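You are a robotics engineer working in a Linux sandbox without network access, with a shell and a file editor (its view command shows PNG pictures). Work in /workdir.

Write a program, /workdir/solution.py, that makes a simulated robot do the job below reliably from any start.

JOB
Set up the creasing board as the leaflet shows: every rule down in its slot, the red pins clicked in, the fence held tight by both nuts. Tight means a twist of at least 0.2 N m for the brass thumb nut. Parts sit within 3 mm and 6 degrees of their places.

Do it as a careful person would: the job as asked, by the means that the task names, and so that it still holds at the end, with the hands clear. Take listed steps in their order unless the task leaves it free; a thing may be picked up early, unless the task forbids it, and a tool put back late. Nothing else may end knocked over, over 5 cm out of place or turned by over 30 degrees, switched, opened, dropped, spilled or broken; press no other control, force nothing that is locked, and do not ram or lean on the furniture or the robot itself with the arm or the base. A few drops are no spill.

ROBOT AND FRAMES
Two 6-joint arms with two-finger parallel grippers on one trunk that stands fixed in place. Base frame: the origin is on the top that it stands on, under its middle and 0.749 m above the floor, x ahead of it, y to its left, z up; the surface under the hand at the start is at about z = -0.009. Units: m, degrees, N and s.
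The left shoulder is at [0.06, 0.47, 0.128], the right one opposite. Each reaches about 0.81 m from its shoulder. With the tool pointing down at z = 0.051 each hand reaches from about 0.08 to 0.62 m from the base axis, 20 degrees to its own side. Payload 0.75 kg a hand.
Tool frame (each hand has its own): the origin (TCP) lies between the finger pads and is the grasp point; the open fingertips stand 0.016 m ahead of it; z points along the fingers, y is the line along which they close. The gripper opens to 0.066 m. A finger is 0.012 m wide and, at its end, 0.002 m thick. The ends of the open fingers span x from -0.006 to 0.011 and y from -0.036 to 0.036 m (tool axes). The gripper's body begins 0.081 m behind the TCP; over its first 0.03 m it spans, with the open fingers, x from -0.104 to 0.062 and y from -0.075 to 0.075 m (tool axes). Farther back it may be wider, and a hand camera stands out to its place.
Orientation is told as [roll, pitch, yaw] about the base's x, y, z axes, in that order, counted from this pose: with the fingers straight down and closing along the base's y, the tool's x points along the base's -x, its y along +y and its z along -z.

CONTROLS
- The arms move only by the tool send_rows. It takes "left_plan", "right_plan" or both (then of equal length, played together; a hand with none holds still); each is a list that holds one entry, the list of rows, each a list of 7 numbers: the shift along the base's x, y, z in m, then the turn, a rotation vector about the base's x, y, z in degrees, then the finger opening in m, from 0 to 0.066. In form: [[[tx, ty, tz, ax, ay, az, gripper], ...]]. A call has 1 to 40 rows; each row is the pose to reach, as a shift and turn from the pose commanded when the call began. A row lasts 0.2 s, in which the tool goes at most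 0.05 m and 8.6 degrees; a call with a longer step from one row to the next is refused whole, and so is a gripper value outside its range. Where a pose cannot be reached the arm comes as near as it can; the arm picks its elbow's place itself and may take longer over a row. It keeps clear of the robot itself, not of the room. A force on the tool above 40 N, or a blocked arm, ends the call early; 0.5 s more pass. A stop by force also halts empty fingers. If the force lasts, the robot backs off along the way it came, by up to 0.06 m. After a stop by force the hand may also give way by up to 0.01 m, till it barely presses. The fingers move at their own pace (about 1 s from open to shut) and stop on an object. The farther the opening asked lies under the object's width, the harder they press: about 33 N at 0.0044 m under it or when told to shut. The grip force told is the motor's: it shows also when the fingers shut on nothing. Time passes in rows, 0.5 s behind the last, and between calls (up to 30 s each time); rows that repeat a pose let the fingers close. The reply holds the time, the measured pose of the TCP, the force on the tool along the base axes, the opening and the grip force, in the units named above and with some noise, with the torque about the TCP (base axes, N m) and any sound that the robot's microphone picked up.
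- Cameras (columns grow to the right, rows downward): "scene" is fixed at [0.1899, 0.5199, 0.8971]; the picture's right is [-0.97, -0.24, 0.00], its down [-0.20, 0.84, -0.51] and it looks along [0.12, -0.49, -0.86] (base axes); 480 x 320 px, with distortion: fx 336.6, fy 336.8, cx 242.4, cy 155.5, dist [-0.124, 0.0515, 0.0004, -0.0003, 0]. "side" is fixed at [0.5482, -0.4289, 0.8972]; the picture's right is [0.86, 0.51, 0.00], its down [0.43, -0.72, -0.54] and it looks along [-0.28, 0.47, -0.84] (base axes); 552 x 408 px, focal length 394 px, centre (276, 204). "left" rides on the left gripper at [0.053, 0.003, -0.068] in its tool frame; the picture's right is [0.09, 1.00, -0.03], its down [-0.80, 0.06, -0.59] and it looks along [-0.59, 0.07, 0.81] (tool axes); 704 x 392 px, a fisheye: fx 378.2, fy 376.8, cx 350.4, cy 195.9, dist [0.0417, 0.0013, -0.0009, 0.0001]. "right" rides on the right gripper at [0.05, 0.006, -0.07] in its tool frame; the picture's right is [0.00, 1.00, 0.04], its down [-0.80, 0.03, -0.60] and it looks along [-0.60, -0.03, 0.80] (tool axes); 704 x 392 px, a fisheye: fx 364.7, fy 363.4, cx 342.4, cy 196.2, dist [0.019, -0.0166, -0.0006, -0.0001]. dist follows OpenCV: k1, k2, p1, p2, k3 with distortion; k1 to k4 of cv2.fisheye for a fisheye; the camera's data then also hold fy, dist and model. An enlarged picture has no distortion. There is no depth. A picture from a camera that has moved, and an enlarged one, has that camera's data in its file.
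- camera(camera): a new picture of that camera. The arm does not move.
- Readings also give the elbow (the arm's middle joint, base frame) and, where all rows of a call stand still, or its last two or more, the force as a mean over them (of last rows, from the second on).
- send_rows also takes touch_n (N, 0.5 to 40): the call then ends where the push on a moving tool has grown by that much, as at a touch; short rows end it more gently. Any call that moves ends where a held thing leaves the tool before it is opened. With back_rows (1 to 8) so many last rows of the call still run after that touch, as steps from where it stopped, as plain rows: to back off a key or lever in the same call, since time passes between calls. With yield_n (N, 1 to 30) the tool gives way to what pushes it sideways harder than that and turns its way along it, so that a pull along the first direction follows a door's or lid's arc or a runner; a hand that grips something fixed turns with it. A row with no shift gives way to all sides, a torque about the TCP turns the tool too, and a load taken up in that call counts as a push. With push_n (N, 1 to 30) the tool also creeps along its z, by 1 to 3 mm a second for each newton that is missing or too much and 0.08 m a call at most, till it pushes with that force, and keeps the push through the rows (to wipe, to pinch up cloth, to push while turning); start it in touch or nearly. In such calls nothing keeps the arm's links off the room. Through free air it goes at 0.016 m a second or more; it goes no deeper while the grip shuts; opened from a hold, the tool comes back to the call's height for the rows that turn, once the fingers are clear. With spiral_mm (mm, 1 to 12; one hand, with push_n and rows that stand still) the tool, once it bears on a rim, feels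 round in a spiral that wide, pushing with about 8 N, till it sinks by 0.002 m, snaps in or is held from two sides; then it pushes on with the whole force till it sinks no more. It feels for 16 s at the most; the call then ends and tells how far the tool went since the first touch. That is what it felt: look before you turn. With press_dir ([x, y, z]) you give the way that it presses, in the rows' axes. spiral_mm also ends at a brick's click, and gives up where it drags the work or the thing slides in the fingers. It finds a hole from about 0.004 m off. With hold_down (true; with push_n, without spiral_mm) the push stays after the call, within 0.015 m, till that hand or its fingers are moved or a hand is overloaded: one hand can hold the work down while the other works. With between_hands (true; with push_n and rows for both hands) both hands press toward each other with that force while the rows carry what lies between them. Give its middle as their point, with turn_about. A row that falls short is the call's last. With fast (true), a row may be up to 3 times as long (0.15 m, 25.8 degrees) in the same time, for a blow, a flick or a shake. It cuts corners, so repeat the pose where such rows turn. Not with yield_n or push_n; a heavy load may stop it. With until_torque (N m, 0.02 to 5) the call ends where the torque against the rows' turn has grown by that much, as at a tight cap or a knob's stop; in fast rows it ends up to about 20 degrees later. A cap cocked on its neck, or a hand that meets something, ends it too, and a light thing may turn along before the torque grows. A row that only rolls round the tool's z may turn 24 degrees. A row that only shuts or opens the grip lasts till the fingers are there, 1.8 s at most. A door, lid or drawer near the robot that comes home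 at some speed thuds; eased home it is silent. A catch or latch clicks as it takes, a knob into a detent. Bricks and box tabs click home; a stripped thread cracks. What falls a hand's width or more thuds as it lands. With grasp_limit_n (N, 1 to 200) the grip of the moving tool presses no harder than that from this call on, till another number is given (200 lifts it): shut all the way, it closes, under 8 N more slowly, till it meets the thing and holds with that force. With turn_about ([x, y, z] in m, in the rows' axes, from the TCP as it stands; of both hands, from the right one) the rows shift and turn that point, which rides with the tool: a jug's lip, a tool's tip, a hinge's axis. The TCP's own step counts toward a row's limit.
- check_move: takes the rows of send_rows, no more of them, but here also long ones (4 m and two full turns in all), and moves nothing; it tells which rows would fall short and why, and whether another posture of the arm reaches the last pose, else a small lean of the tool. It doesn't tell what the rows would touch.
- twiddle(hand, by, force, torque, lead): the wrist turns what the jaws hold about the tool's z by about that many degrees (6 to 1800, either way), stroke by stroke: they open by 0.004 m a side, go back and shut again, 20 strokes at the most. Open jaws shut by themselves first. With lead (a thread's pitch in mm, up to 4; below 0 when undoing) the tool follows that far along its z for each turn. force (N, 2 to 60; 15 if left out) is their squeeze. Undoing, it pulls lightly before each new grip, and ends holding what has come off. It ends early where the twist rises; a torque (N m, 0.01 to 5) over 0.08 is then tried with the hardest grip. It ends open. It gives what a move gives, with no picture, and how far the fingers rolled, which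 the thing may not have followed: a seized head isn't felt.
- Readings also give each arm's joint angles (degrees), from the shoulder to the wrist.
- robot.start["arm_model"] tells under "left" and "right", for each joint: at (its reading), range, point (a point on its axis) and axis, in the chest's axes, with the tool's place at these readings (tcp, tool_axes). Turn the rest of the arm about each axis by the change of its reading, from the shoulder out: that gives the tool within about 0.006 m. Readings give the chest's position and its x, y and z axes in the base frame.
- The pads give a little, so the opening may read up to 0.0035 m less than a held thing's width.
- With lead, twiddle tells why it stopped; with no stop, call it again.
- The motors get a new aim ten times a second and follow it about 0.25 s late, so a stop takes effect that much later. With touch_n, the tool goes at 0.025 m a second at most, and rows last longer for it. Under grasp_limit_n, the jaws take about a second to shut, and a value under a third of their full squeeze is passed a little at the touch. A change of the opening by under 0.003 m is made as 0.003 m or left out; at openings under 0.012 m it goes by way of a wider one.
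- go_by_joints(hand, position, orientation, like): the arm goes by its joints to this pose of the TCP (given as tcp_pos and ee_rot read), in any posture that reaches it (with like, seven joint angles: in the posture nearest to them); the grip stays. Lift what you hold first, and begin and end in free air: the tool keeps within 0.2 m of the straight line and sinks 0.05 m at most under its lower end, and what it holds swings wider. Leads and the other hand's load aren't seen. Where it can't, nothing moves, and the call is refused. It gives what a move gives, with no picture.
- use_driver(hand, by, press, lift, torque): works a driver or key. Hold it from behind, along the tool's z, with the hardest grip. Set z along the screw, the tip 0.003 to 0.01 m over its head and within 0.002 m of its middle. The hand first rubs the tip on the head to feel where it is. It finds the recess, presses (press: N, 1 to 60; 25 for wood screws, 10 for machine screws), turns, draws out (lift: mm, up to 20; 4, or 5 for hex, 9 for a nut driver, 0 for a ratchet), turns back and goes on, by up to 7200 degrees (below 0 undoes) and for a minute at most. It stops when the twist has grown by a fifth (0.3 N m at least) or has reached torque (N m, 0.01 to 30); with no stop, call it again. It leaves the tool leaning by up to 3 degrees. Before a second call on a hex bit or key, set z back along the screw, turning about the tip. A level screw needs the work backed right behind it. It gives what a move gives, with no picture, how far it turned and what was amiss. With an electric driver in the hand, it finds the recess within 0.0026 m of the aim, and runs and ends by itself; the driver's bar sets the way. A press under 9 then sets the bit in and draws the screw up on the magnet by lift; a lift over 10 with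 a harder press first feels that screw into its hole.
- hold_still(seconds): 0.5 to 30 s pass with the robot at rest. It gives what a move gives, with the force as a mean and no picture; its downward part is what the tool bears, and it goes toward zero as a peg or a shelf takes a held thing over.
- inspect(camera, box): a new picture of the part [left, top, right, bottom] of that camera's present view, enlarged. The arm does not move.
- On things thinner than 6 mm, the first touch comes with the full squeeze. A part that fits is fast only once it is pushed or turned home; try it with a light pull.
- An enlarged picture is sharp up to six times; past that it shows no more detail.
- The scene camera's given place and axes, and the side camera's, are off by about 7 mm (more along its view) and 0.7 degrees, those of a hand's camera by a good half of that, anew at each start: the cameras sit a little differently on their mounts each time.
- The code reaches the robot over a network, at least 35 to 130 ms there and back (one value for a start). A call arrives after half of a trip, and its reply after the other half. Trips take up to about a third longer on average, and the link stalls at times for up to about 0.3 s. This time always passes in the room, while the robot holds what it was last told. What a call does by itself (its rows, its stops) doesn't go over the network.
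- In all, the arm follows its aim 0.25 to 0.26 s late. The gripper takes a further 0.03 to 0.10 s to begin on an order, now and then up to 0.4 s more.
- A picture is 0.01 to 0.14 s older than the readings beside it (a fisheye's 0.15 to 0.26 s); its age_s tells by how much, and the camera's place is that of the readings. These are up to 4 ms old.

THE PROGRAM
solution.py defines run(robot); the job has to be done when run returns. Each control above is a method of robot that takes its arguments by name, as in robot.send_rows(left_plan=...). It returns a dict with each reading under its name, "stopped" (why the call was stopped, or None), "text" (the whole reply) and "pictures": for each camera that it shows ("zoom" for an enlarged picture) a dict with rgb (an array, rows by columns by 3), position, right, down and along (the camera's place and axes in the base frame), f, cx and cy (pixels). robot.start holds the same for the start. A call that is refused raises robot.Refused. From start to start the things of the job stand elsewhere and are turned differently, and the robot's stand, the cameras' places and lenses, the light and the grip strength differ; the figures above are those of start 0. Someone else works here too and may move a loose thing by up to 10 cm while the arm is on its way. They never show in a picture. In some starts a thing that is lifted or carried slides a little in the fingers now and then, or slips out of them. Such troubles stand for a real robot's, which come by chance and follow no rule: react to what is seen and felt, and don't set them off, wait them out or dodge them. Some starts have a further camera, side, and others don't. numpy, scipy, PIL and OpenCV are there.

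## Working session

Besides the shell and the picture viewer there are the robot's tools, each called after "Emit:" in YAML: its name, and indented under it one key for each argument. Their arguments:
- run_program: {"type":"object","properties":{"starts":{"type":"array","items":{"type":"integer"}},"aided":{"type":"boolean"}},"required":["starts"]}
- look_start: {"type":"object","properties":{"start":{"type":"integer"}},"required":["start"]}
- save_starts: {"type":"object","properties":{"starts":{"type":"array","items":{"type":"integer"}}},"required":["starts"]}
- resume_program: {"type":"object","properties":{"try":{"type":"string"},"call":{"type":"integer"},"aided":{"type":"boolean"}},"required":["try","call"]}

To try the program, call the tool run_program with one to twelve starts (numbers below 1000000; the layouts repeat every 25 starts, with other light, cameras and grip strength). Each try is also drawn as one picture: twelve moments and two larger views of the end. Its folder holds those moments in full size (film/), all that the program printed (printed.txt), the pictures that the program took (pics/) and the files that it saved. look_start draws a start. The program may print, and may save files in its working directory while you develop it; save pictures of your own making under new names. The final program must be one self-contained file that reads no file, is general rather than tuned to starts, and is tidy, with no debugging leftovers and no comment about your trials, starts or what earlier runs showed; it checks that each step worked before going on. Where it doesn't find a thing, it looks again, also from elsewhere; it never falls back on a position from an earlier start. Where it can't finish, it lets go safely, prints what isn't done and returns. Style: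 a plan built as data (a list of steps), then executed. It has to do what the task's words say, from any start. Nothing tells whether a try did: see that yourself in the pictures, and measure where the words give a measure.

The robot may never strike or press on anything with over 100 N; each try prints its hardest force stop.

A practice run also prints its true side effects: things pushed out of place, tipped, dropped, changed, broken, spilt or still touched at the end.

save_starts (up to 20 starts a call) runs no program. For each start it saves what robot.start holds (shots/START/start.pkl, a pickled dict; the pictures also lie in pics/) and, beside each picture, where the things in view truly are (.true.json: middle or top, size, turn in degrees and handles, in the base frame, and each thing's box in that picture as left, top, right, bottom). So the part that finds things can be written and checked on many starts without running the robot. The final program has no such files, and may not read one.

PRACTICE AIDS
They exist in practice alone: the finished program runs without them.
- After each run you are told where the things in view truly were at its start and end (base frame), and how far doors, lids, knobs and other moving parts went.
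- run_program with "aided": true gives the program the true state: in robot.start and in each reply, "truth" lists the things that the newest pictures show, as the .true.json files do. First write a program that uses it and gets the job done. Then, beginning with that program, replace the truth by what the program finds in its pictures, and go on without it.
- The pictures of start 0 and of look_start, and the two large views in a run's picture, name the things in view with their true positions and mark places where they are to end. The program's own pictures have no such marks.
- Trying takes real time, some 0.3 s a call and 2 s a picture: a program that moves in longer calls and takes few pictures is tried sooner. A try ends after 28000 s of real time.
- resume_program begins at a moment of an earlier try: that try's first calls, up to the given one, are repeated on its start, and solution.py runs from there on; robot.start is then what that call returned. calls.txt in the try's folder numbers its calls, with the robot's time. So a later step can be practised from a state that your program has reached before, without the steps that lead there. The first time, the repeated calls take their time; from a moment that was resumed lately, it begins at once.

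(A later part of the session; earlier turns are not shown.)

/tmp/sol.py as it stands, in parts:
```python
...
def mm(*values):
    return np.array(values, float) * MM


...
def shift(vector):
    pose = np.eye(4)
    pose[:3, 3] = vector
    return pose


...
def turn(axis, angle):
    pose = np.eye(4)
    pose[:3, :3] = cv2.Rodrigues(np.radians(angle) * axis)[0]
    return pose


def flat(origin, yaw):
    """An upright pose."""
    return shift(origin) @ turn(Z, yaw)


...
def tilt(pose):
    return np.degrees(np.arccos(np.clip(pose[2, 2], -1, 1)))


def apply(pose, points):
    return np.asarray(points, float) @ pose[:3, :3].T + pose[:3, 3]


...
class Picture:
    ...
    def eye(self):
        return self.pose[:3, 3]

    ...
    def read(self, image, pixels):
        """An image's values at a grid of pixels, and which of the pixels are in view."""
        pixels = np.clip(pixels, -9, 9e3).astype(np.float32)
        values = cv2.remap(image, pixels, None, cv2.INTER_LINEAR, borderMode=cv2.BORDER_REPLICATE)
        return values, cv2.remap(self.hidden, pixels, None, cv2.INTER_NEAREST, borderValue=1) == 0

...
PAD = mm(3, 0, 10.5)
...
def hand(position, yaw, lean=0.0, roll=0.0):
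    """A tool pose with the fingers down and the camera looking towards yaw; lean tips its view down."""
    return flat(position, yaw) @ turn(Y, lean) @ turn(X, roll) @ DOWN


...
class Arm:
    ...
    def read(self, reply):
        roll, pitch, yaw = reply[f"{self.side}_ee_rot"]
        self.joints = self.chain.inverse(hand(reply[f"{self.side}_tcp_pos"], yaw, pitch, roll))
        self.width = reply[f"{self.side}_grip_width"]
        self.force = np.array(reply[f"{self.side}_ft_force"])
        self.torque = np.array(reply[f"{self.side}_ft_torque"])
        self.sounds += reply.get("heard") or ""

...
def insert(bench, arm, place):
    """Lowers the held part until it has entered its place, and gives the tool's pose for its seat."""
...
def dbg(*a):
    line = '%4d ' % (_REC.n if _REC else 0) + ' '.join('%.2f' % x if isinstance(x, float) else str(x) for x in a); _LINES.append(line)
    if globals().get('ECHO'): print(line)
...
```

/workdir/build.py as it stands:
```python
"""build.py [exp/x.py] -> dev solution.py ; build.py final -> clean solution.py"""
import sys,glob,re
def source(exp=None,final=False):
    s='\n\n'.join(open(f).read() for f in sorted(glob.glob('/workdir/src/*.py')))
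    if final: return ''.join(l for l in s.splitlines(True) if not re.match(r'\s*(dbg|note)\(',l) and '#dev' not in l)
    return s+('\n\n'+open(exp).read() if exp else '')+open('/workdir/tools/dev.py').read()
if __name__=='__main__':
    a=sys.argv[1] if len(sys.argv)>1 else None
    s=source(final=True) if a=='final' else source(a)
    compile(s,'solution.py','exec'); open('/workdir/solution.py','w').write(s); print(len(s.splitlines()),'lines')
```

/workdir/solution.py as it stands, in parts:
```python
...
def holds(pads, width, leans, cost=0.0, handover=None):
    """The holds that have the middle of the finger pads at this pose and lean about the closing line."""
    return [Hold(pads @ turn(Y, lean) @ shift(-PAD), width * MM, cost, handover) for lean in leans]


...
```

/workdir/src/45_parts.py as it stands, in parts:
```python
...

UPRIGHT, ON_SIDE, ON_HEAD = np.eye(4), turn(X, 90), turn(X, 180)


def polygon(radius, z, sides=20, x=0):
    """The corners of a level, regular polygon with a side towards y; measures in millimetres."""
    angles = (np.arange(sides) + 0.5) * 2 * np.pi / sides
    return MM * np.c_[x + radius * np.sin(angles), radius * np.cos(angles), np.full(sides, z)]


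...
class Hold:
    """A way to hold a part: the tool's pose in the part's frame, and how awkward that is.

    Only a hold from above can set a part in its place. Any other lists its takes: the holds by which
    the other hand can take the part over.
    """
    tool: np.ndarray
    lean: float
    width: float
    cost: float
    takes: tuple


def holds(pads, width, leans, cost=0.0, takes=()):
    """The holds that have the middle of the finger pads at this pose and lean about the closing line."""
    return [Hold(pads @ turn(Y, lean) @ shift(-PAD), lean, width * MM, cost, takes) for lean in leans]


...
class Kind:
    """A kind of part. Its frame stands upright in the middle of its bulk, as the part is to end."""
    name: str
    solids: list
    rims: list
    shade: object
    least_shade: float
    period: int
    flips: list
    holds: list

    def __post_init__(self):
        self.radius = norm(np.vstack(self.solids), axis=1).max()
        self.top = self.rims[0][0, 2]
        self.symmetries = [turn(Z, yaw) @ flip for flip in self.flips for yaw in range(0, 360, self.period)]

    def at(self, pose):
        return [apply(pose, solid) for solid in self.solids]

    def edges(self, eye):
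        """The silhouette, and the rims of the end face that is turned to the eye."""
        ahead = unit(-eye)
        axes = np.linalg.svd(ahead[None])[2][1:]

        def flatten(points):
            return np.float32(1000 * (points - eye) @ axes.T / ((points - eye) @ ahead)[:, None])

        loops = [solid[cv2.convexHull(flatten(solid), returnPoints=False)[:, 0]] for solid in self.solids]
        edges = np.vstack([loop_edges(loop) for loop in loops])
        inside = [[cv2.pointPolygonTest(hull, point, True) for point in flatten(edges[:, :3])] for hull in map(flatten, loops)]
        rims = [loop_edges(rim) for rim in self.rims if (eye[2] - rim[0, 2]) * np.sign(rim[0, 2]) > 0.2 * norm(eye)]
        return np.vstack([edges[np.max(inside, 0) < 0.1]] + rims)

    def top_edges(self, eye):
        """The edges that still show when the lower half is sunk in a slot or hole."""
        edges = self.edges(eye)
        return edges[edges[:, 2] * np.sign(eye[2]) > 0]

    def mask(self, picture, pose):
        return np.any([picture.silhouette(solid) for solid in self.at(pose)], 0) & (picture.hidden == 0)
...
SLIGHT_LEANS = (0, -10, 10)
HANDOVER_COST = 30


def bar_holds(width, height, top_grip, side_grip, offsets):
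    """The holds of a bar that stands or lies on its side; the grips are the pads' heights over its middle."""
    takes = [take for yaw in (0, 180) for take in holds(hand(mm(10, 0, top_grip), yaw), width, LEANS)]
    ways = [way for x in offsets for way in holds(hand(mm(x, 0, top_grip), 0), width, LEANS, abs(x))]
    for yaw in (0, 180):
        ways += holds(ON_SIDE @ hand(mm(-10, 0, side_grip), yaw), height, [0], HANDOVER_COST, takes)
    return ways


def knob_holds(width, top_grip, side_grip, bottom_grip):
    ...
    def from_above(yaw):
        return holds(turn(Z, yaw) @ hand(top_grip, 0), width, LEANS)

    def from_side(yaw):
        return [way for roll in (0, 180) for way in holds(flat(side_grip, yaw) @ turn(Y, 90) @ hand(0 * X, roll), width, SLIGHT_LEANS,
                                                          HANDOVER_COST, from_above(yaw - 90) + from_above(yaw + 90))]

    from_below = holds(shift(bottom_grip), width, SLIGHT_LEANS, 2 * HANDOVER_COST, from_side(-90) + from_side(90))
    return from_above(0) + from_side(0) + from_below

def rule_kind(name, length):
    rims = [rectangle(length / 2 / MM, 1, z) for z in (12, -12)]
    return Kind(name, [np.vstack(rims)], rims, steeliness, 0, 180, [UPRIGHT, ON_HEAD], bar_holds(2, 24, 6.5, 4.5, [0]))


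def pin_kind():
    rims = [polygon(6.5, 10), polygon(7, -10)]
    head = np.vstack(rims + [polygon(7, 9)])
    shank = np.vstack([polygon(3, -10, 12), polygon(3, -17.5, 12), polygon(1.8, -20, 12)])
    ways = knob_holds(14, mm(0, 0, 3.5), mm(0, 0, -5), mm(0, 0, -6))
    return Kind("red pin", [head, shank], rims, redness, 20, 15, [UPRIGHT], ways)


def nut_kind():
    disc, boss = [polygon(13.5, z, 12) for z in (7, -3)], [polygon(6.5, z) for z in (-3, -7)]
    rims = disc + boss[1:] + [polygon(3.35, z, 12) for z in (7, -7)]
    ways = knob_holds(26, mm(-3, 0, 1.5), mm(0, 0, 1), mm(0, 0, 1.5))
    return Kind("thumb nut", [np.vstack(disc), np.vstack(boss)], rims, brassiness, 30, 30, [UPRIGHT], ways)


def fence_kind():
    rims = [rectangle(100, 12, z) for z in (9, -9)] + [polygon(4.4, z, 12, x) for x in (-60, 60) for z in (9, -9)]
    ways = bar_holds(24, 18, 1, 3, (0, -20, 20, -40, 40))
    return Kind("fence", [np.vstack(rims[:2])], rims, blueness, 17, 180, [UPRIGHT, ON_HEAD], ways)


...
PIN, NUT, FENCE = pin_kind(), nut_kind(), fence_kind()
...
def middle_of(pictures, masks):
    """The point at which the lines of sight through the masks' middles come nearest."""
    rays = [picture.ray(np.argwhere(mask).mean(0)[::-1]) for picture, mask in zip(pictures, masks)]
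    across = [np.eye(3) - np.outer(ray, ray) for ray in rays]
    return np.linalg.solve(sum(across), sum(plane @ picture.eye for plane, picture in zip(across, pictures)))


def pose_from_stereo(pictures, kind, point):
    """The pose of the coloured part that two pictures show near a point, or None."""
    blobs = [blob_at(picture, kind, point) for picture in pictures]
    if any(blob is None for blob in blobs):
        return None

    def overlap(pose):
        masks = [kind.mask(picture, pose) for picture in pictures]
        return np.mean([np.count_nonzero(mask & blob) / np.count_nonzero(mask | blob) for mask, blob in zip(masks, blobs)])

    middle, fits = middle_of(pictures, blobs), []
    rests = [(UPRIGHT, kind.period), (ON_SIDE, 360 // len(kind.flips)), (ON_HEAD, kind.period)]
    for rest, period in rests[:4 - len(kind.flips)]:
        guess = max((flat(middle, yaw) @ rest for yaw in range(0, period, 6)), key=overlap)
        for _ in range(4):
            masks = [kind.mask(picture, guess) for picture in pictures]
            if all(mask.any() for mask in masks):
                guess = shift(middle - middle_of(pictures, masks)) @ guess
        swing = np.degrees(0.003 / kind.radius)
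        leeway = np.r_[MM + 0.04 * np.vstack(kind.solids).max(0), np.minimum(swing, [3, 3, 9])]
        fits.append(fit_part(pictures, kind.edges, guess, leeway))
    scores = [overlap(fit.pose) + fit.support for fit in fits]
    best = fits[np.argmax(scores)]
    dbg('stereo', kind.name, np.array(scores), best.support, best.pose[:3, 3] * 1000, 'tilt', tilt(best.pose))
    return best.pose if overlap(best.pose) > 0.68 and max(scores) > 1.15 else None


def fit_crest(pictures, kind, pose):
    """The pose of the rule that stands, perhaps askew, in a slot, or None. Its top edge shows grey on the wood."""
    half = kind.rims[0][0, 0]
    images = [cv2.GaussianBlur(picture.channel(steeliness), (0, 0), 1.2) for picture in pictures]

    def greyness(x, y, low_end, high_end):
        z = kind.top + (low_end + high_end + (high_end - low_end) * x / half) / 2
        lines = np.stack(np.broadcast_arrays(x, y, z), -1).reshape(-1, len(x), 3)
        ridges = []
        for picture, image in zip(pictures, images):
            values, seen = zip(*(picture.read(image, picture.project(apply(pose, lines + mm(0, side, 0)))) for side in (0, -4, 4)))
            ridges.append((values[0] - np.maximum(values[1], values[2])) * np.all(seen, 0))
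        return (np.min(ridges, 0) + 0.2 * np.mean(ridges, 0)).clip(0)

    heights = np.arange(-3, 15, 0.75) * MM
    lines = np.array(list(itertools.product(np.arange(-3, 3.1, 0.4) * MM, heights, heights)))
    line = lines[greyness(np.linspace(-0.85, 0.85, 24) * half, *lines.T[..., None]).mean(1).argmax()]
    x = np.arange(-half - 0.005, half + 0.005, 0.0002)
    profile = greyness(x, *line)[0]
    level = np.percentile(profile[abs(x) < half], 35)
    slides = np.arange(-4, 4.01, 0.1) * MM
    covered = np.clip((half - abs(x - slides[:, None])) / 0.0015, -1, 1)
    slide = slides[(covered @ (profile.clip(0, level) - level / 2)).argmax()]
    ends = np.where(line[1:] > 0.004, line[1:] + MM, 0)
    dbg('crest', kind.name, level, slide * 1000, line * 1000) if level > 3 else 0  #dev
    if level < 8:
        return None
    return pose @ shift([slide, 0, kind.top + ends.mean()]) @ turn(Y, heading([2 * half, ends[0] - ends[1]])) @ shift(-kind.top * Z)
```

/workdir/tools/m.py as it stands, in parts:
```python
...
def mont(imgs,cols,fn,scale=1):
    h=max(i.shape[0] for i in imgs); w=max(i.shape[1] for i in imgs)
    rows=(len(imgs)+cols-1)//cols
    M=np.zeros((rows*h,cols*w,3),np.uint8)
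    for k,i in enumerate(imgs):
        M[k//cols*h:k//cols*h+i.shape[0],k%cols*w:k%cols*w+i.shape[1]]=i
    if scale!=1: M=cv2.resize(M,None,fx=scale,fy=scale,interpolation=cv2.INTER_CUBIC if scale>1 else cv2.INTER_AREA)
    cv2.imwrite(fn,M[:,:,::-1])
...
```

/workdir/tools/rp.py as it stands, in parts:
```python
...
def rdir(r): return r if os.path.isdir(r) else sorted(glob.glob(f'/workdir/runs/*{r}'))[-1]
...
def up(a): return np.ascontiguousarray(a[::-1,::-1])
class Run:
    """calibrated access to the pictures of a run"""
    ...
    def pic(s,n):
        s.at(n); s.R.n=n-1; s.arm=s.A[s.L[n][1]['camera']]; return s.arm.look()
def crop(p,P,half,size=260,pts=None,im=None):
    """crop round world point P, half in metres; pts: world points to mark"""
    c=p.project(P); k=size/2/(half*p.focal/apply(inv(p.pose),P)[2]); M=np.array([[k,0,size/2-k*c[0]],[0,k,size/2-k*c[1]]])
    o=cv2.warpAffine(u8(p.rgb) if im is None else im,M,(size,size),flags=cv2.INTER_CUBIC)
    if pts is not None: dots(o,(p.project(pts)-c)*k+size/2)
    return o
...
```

View /workdir/v/a.png

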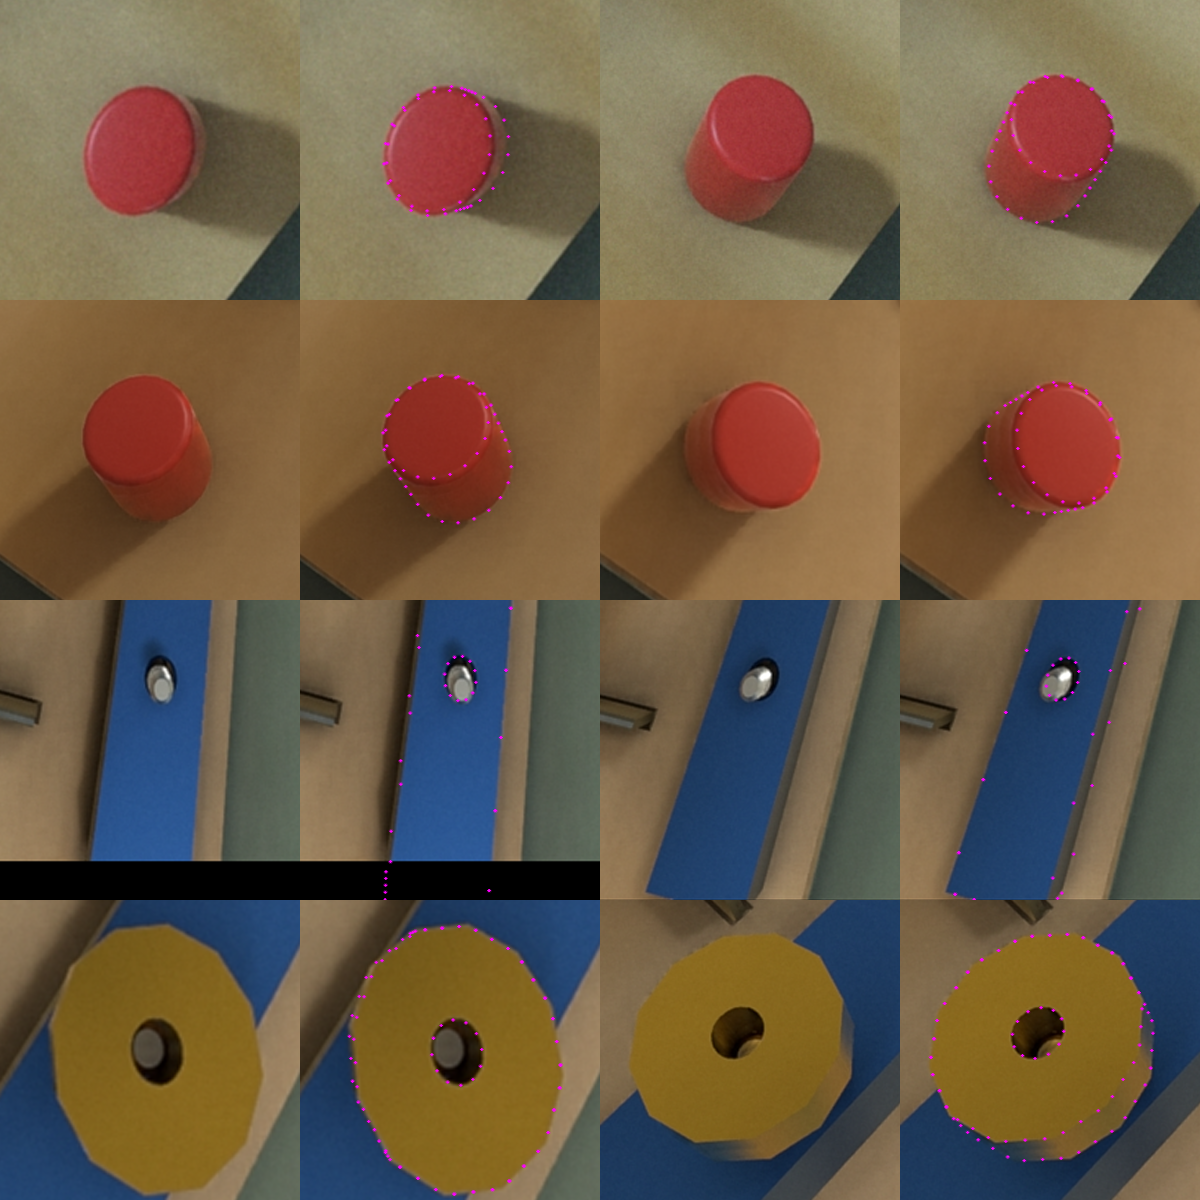

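```bash
cd /workdir; python3 - <<'E'
p='src/45_parts.py'; s=open(p).read()
def rep(a,b,n=1):
    global s
    assert s.count(a)>=1,a
    s=s.replace(a,b)
rep('''    """A way to hold a part: the tool's pose in the part's frame, and how awkward that is.

    Only a hold from above can set a part in its place. Any other lists its takes: the holds by which
    the other hand can take the part over.
    """
    tool: np.ndarray
    lean: float
''','''    """A way to hold a part: the tool's pose in the part's frame, and how awkward that is.

    Only a hold from above can set a part upright. Any other lists its takes: the holds by which
    the other hand can take the part over.
    """
    tool: np.ndarray
''')
rep("shift(-PAD), lean, width","shift(-PAD), width")
rep('''    flips: list
    holds: list
''','''    flips: list
    rests: list
    holds: list
''')
rep("self.top = self.rims[0][0, 2]","self.half = np.vstack(self.solids).max(0)")
rep('''    def top_edges(self, eye):
        """The edges that still show when the lower half is sunk in a slot or hole."""
        edges = self.edges(eye)
        return edges[edges[:, 2] * np.sign(eye[2]) > 0]

''','')
rep("HANDOVER_COST = 30\n","")
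rep("height, [0], HANDOVER_COST, takes)","height, [0], takes=takes)")
rep('''        return [way for roll in (0, 180) for way in holds(flat(side_grip, yaw) @ turn(Y, 90) @ hand(0 * X, roll), width, SLIGHT_LEANS,
                                                          HANDOVER_COST, from_above(yaw - 90) + from_above(yaw + 90))]

    from_below = holds(shift(bottom_grip), width, SLIGHT_LEANS, 2 * HANDOVER_COST, from_side(-90) + from_side(90))
''','''        pads, takes = flat(side_grip, yaw) @ turn(Y, 90), from_above(yaw - 90) + from_above(yaw + 90)
        return [way for roll in (0, 180) for way in holds(pads @ hand(0 * X, roll), width, SLIGHT_LEANS, takes=takes)]

    from_below = holds(shift(bottom_grip), width, SLIGHT_LEANS, takes=from_side(-90) + from_side(90))
''')
rep('''    return Kind(name, [np.vstack(rims)], rims, steeliness, 0, 180, [UPRIGHT, ON_HEAD], bar_holds(2, 24, 6.5, 4.5, [0]))''',
'''    ways = bar_holds(2, 24, 6.5, 4.5, [0])
    return Kind(name, [np.vstack(rims)], rims, steeliness, 0, 180, [UPRIGHT, ON_HEAD], [ON_SIDE], ways)''')
rep('''    rims = [polygon(6.5, 10), polygon(7, -10)]
    head = np.vstack(rims + [polygon(7, 9)])''','''    rims = [polygon(6.9, 9.3), polygon(7, -10)]
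    head = np.vstack(rims + [polygon(6.2, 10)])''')
rep("20, 15, [UPRIGHT], ways","20, 15, [UPRIGHT], [UPRIGHT, ON_SIDE], ways")
rep("30, 30, [UPRIGHT], ways","30, 30, [UPRIGHT], [UPRIGHT, ON_HEAD, ON_SIDE], ways")
rep("17, 180, [UPRIGHT, ON_HEAD], ways","17, 180, [UPRIGHT, ON_HEAD], [UPRIGHT, ON_SIDE], ways")
rep('''    rests = [(UPRIGHT, kind.period), (ON_SIDE, 360 // len(kind.flips)), (ON_HEAD, kind.period)]
    for rest, period in rests[:4 - len(kind.flips)]:
''','''    for rest in kind.rests:
        period = 360 // len(kind.flips) if rest is ON_SIDE else kind.period
''')
rep("MM + 0.04 * np.vstack(kind.solids).max(0)","MM + 0.04 * kind.half")
rep("scores = [overlap(fit.pose) + fit.support for fit in fits]","scores = [overlap(fit.pose) + fit.support - 0.05 * rank for rank, fit in enumerate(fits)]")
rep("    half = kind.rims[0][0, 0]\n","    half, _, top = kind.half\n")
rep("kind.top","top")
open(p,'w').write(s)
E
cat > /tmp/a.py <<'E'
import sys,re; sys.path.insert(0,'tools')
import rp
from rp import *
rp.ECHO=False
K={k.name:k for k in [PIN,NUT,FENCE]}; W={'red pin':'side pin','thumb nut':'nut','fence':'fence'}
for r in sys.argv[1:]:
    R=Run('020_start'+r)
    for line in open(rdir('020_start'+r)+'/dbg.txt'):
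        m=re.match(r' *(\d+) (stereo|examine) (red pin|thumb nut|fence)',line)
        if not m: continue
        n=int(m[1]); k=K[m[3]]; ns=[x for x in R.pics if x<=n][-2:]; ps=[R.pic(x) for x in ns]
        c=middle_of(ps,[np.ones((704,704),bool)]*2)
        T=min((t for x in ns for t in R.L[x][2]['truth'] if W[k.name] in t['name']),key=lambda t:norm(t['centre']-c),default=None)
        if T is None: print(r,n,k.name,'no truth'); continue
        p=pose_from_stereo(ps,k,np.array(T['centre'])+mm(3,-3,0))
        print(r,n,m[2][0],k.name,T['tilt'],None if p is None else ((apply(p,mm(0,0,-5 if k is PIN else 0))-T['centre'])*1000,round(tilt(p))),rp._LINES[-1].split(k.name)[-1][:23])
E
(python3 /tmp/a.py 0 2 5 > /tmp/o1 2>&1 &  python3 /tmp/a.py 13 14 22 > /tmp/o2 2>&1; wait); cat /tmp/o1 /tmp/o2 | sed 's/array//g; s/np.float64//g'
```

```text
0 462 s red pin 90 (([-5.16, -2.09,  0.96]), 90)  [1.02 1.67] 0.80 [ 310
0 484 s red pin 90 (([-4.78, -2.18,  1.3 ]), 90)  [0.95 1.66] 0.78 [ 303
0 548 e red pin 3 (([-3.23, -2.7 ,  0.9 ]), 2)  [1.71 0.66] 0.81 [378.
0 556 s red pin 90 (([-4.7 , -3.17,  0.74]), 90)  [0.95 1.72] 0.84 [ 440
0 569 s red pin 90 (([-4.64, -2.97,  1.08]), 90)  [0.95 1.65] 0.76 [ 460
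0 629 e red pin 3 (([-2.91, -2.23,  0.16]), 3)  [1.68 0.65] 0.75 [299.
0 637 s fence 0 (([-3.98, -1.2 ,  1.14]), 3)  [1.79 1.38] 0.82 [ 278
0 686 e fence 0 (([-2.86, -2.47,  0.11]), 0)  [1.5  1.11] 0.71 [453.
0 692 s thumb nut 0 (([-4.88, -1.68,  1.17]), 1)  [1.8  1.49 0.87] 0.89 
0 749 e thumb nut 0 (([-4.02, -2.78,  1.11]), 0)  [1.83 1.52 1.13] 0.94 
0 755 s thumb nut 0 (([-5. , -2.4,  1.4]), 1)  [1.79 1.51 0.79] 0.88 
0 789 s thumb nut 0 (([-3.17, -2.19,  1.05]), 0)  [1.87 1.56 0.8 ] 0.93 
0 812 s thumb nut 180 (([-3.8 , -2.65, -3.32]), 1)  [1.74 1.63 0.86] 0.81 
0 880 e thumb nut 180 (([-3.69, -2.49, -3.29]), 0)  [1.65 1.53 1.1 ] 0.78 
2 465 red pin no truth
2 536 red pin no truth
2 542 red pin no truth
2 607 red pin no truth
2 613 fence no truth
2 766 fence no truth
2 807 fence no truth
2 813 thumb nut no truth
2 901 thumb nut no truth
2 909 thumb nut no truth
2 944 s thumb nut 0 (([-6.77,  0.1 , -0.53]), 2)  [1.68 1.46 0.85] 0.74 
2 1028 e thumb nut 0 (([-6.82,  0.71, -0.51]), 0)  [1.74 1.44 0.81] 0.87 
5 471 s red pin 90 (([-2.59, -2.99,  0.75]), 90)  [0.79 1.65] 0.77 [ 277
5 548 e red pin 1 (([-1.72, -3.13,  0.24]), 1)  [1.74 0.77] 0.83 [400.
5 554 s red pin 0 (([-2.04, -2.26,  0.62]), 0)  [1.79 0.62] 0.84 [ 377
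5 607 e red pin 2 (([-1.81, -2.51, -0.28]), 2)  [1.72 1.04] 0.81 [432.
5 613 s fence 0 (([-2.17, -2.92,  0.63]), 0)  [1.73 1.31] 0.78 [ 601
5 654 e fence 0 (([-1.5 , -2.54,  0.38]), 0)  [1.72 1.21] 0.83 [ 261
5 660 s thumb nut 0 (([-1.99, -2.27,  0.66]), 2)  [1.6  1.34 0.81] 0.73 
5 757 e thumb nut 0 (([-1.72, -2.9 ,  0.24]), 0)  [1.75 1.48 0.77] 0.84 
5 763 s thumb nut 0 (([-2.8 , -2.59,  0.51]), 0)  [1.79 1.48 0.82] 0.93 
5 809 s thumb nut 0 (([-1.85, -2.53,  0.29]), 0)  [1.77 1.47 0.78] 0.89 
13 406 s red pin 90 (([ 4.31,  3.58, -0.27]), 88)  [0.85 1.59] 0.69 [ 433
13 470 e red pin 0 (([3.17, 3.1 , 0.24]), 1)  [1.67 0.72] 0.78 [339.
13 478 s red pin 90 (([ 3.69,  4.07, -0.3 ]), 91)  [0.76 1.62] 0.73 [463.
13 541 e red pin 1 (([3.23, 1.84, 0.67]), 1)  [1.49 0.59] 0.63 [260.
13 549 s fence 0 (([3.84, 2.76, 0.27]), 1)  [1.73 1.22] 0.80 [334.
13 593 e fence 0 (([2.68, 1.62, 0.17]), 0)  [1.58 1.54] 0.71 [160.
13 601 s thumb nut 0 (([5.4 , 2.27, 0.32]), 1)  [1.72 1.44 0.8 ] 0.82 
13 671 e thumb nut 0 (([ 2.61,  1.95, -0.05]), 0)  [1.82 1.49 0.78] 0.89 
13 679 s thumb nut 0 (([4.23, 3.07, 0.18]), 0)  [1.86 1.5  0.77] 0.96 
13 713 s thumb nut 0 (([ 3.51,  2.5 , -0.17]), 1)  [1.85 1.53 0.7 ] 0.89 
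13 819 e thumb nut 0 (([ 1.89,  1.31, -0.29]), 1)  [1.69 1.4  0.81] 0.78 
14 414 red pin no truth
14 476 e red pin 4 (([ 1.55,  0.34, -0.16]), 4)  [1.68 0.63] 0.79 [321.
14 486 s red pin 90 (([2.18, 0.82, 1.34]), 90)  [0.61 1.67] 0.79 [ 373
14 543 e red pin 2 (([0.36, 0.58, 0.49]), 1)  [1.7  0.54] 0.80 [240.
14 551 fence no truth
14 559 s fence 0 (([2.53, 0.18, 0.25]), 3)  [1.76 1.21] 0.80 [ 109
14 592 fence no truth
14 628 fence no truth
14 779 s thumb nut 0 (([ 3.18, -0.43,  1.38]), 0)  [1.81 1.5  0.75] 0.93 
14 904 e thumb nut 0 (([ 2.06,  0.87, -0.99]), 1)  [1.62 1.39 0.79] 0.69 
14 910 s thumb nut 0 (([ 3.62, -0.58,  0.99]), 0)  [1.79 1.47 0.79] 0.91 
14 943 s thumb nut 0 (([1.18, 0.97, 0.33]), 1)  [1.68 1.42 0.74] 0.81 
14 1022 e thumb nut 0 (([1.42, 0.64, 0.2 ]), 1)  [1.83 1.52 1.08] 0.95 
22 418 s red pin 0 (([-2.58, -1.22,  1.01]), 0)  [1.77 0.63] 0.82 [ 418
22 454 s red pin 90 (([-1.6 , -1.05,  0.31]), 90)  [0.98 1.67] 0.79 [319.
22 514 e red pin 0 (([-1.04, -1.11,  0.25]), 0)  [1.63 0.64] 0.74 [339.
22 522 s red pin 90 (([-2.46, -0.78,  1.35]), 90)  [0.89 1.7 ] 0.80 [ 376
22 580 e red pin 3 (([-1.81, -1.06, -0.65]), 3)  [1.69 0.61] 0.79 [260.
22 588 s fence 0 (([-1.59, -0.87,  0.59]), 1)  [1.72 1.32] 0.79 [ 346
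22 620 s fence 0 (([-1.32, -1.2 , -0.07]), 0)  [1.7  1.22] 0.83 [231.
22 756 e fence 0 (([-1.53, -0.94,  0.06]), 0)  [1.71 1.31] 0.84 [425.
22 764 s thumb nut 0 (([-2.05, -1.42,  1.1 ]), 0)  [1.84 1.53 0.81] 0.95 
22 797 s thumb nut 0 (([-2.19, -0.66,  0.55]), 0)  [1.87 1.54 0.74] 0.93 
22 904 s thumb nut 0 (([-2.17, -0.7 ,  0.99]), 0)  [1.78 1.46 0.84] 0.89 
22 967 s thumb nut 0 None  [1.78 1.46 0.84] 0.89 
22 971 s thumb nut 180 None  [1.78 1.46 0.84] 0.89 
22 975 s thumb nut 180 (([-2.06, -1.67, -3.47]), 0)  [1.67 1.55 0.84] 0.78 
22 1004 s thumb nut 0 None  [1.67 1.55 0.84] 0.78 
22 1008 s thumb nut 180 (([-2.32, -2.04, -2.79]), 0)  [1.74 1.62 0.86] 0.83 
```

```bash
cd /workdir; python3 - <<'E'
p='src/45_parts.py'; s=open(p).read()
def rep(a,b,n=1):
    global s
    assert s.count(a)>=1,a
    s=s.replace(a,b)
rep("def pose_from_stereo(pictures, kind, point):","def pose_from_stereo(pictures, kind, point, table):")
rep('''    middle, fits = middle_of(pictures, blobs), []
''','''    def score(fit):
        return overlap(fit.pose) + fit.support - 0.2 * (-0.007 < kind.gap_below(fit.pose, table) < -0.0022)

    middle, fits = middle_of(pictures, blobs), []
''')
rep("scores = [overlap(fit.pose) + fit.support - 0.05 * rank for","scores = [score(fit) - 0.05 * rank for")
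rep('''    def edges(self, eye):''','''    def gap_below(self, pose, table):
        """How far the part's foot is over the nearest of the heights at which things rest."""
        return min(apply(pose, np.vstack(self.rims))[:, 2].min() - table - SURFACES, key=abs)

    def edges(self, eye):''')
rep('''turn(X, 90), turn(X, 180)
''','''turn(X, 90), turn(X, 180)
SURFACES = mm(0, 18, 36)
''')
open(p,'w').write(s)
E
cat > /tmp/a.py <<'E'
import sys,re; sys.path.insert(0,'tools')
import rp
from rp import *
ims=[]
for r,n,k in (('2',613,FENCE),('2',766,FENCE),('14',551,FENCE),('14',592,FENCE),('14',628,FENCE),('0',812,NUT),('22',975,NUT),('22',1008,NUT)):
    R=Run('020_start'+r)
    ns=[x for x in R.pics if x<=n][-2:]; ps=[R.pic(x) for x in ns]
    c=middle_of(ps,[np.ones((704,704),bool)]*2)
    if k is NUT: c=min((t['centre'] for x in ns for t in R.L[x][2]['truth'] if 'nut' in t['name']),key=lambda t:norm(t-c))
    else:
        ray=ps[0].ray(np.array([352,352.])); c=ps[0].eye+ray*(R.table+0.01-ps[0].eye[2])/ray[2]
    P=pose_from_stereo(ps,k,np.array(c),R.table)
    if P is not None:
        for p in ps: ims.append(up(crop(p,P[:3,3],k.radius*1.5,300,apply(P,k.edges(apply(inv(P),p.eye))[:,:3]))))
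mont(ims,4,'/workdir/v/a.png',1)
E
python3 /tmp/a.py
```

```text
   0 stereo fence [1.68 0.92] 0.81 [89.72 17.56  5.16] tilt 0.97
   0 stereo fence [1.79 1.34] 0.88 [259.35  33.93  49.05] tilt 0.13
   0 stereo fence [1.06 1.03] 0.34 [ 105.15 -191.77   41.79] tilt 6.04
   0 stereo fence [1.47 1.32] 0.79 [211.04  44.32  31.73] tilt 0.14
   0 stereo fence [1.43 1.36] 0.77 [209.17  44.2   32.05] tilt 0.21
   0 stereo thumb nut [1.53 1.63 0.81] 0.75 [335.18 -12.6   16.67] tilt 179.53
   0 stereo thumb nut [1.48 1.55 0.64] 0.71 [371.95  44.32  15.52] tilt 179.85
   0 stereo thumb nut [1.54 1.62 0.86] 0.75 [371.7   43.97  16.21] tilt 179.76
```

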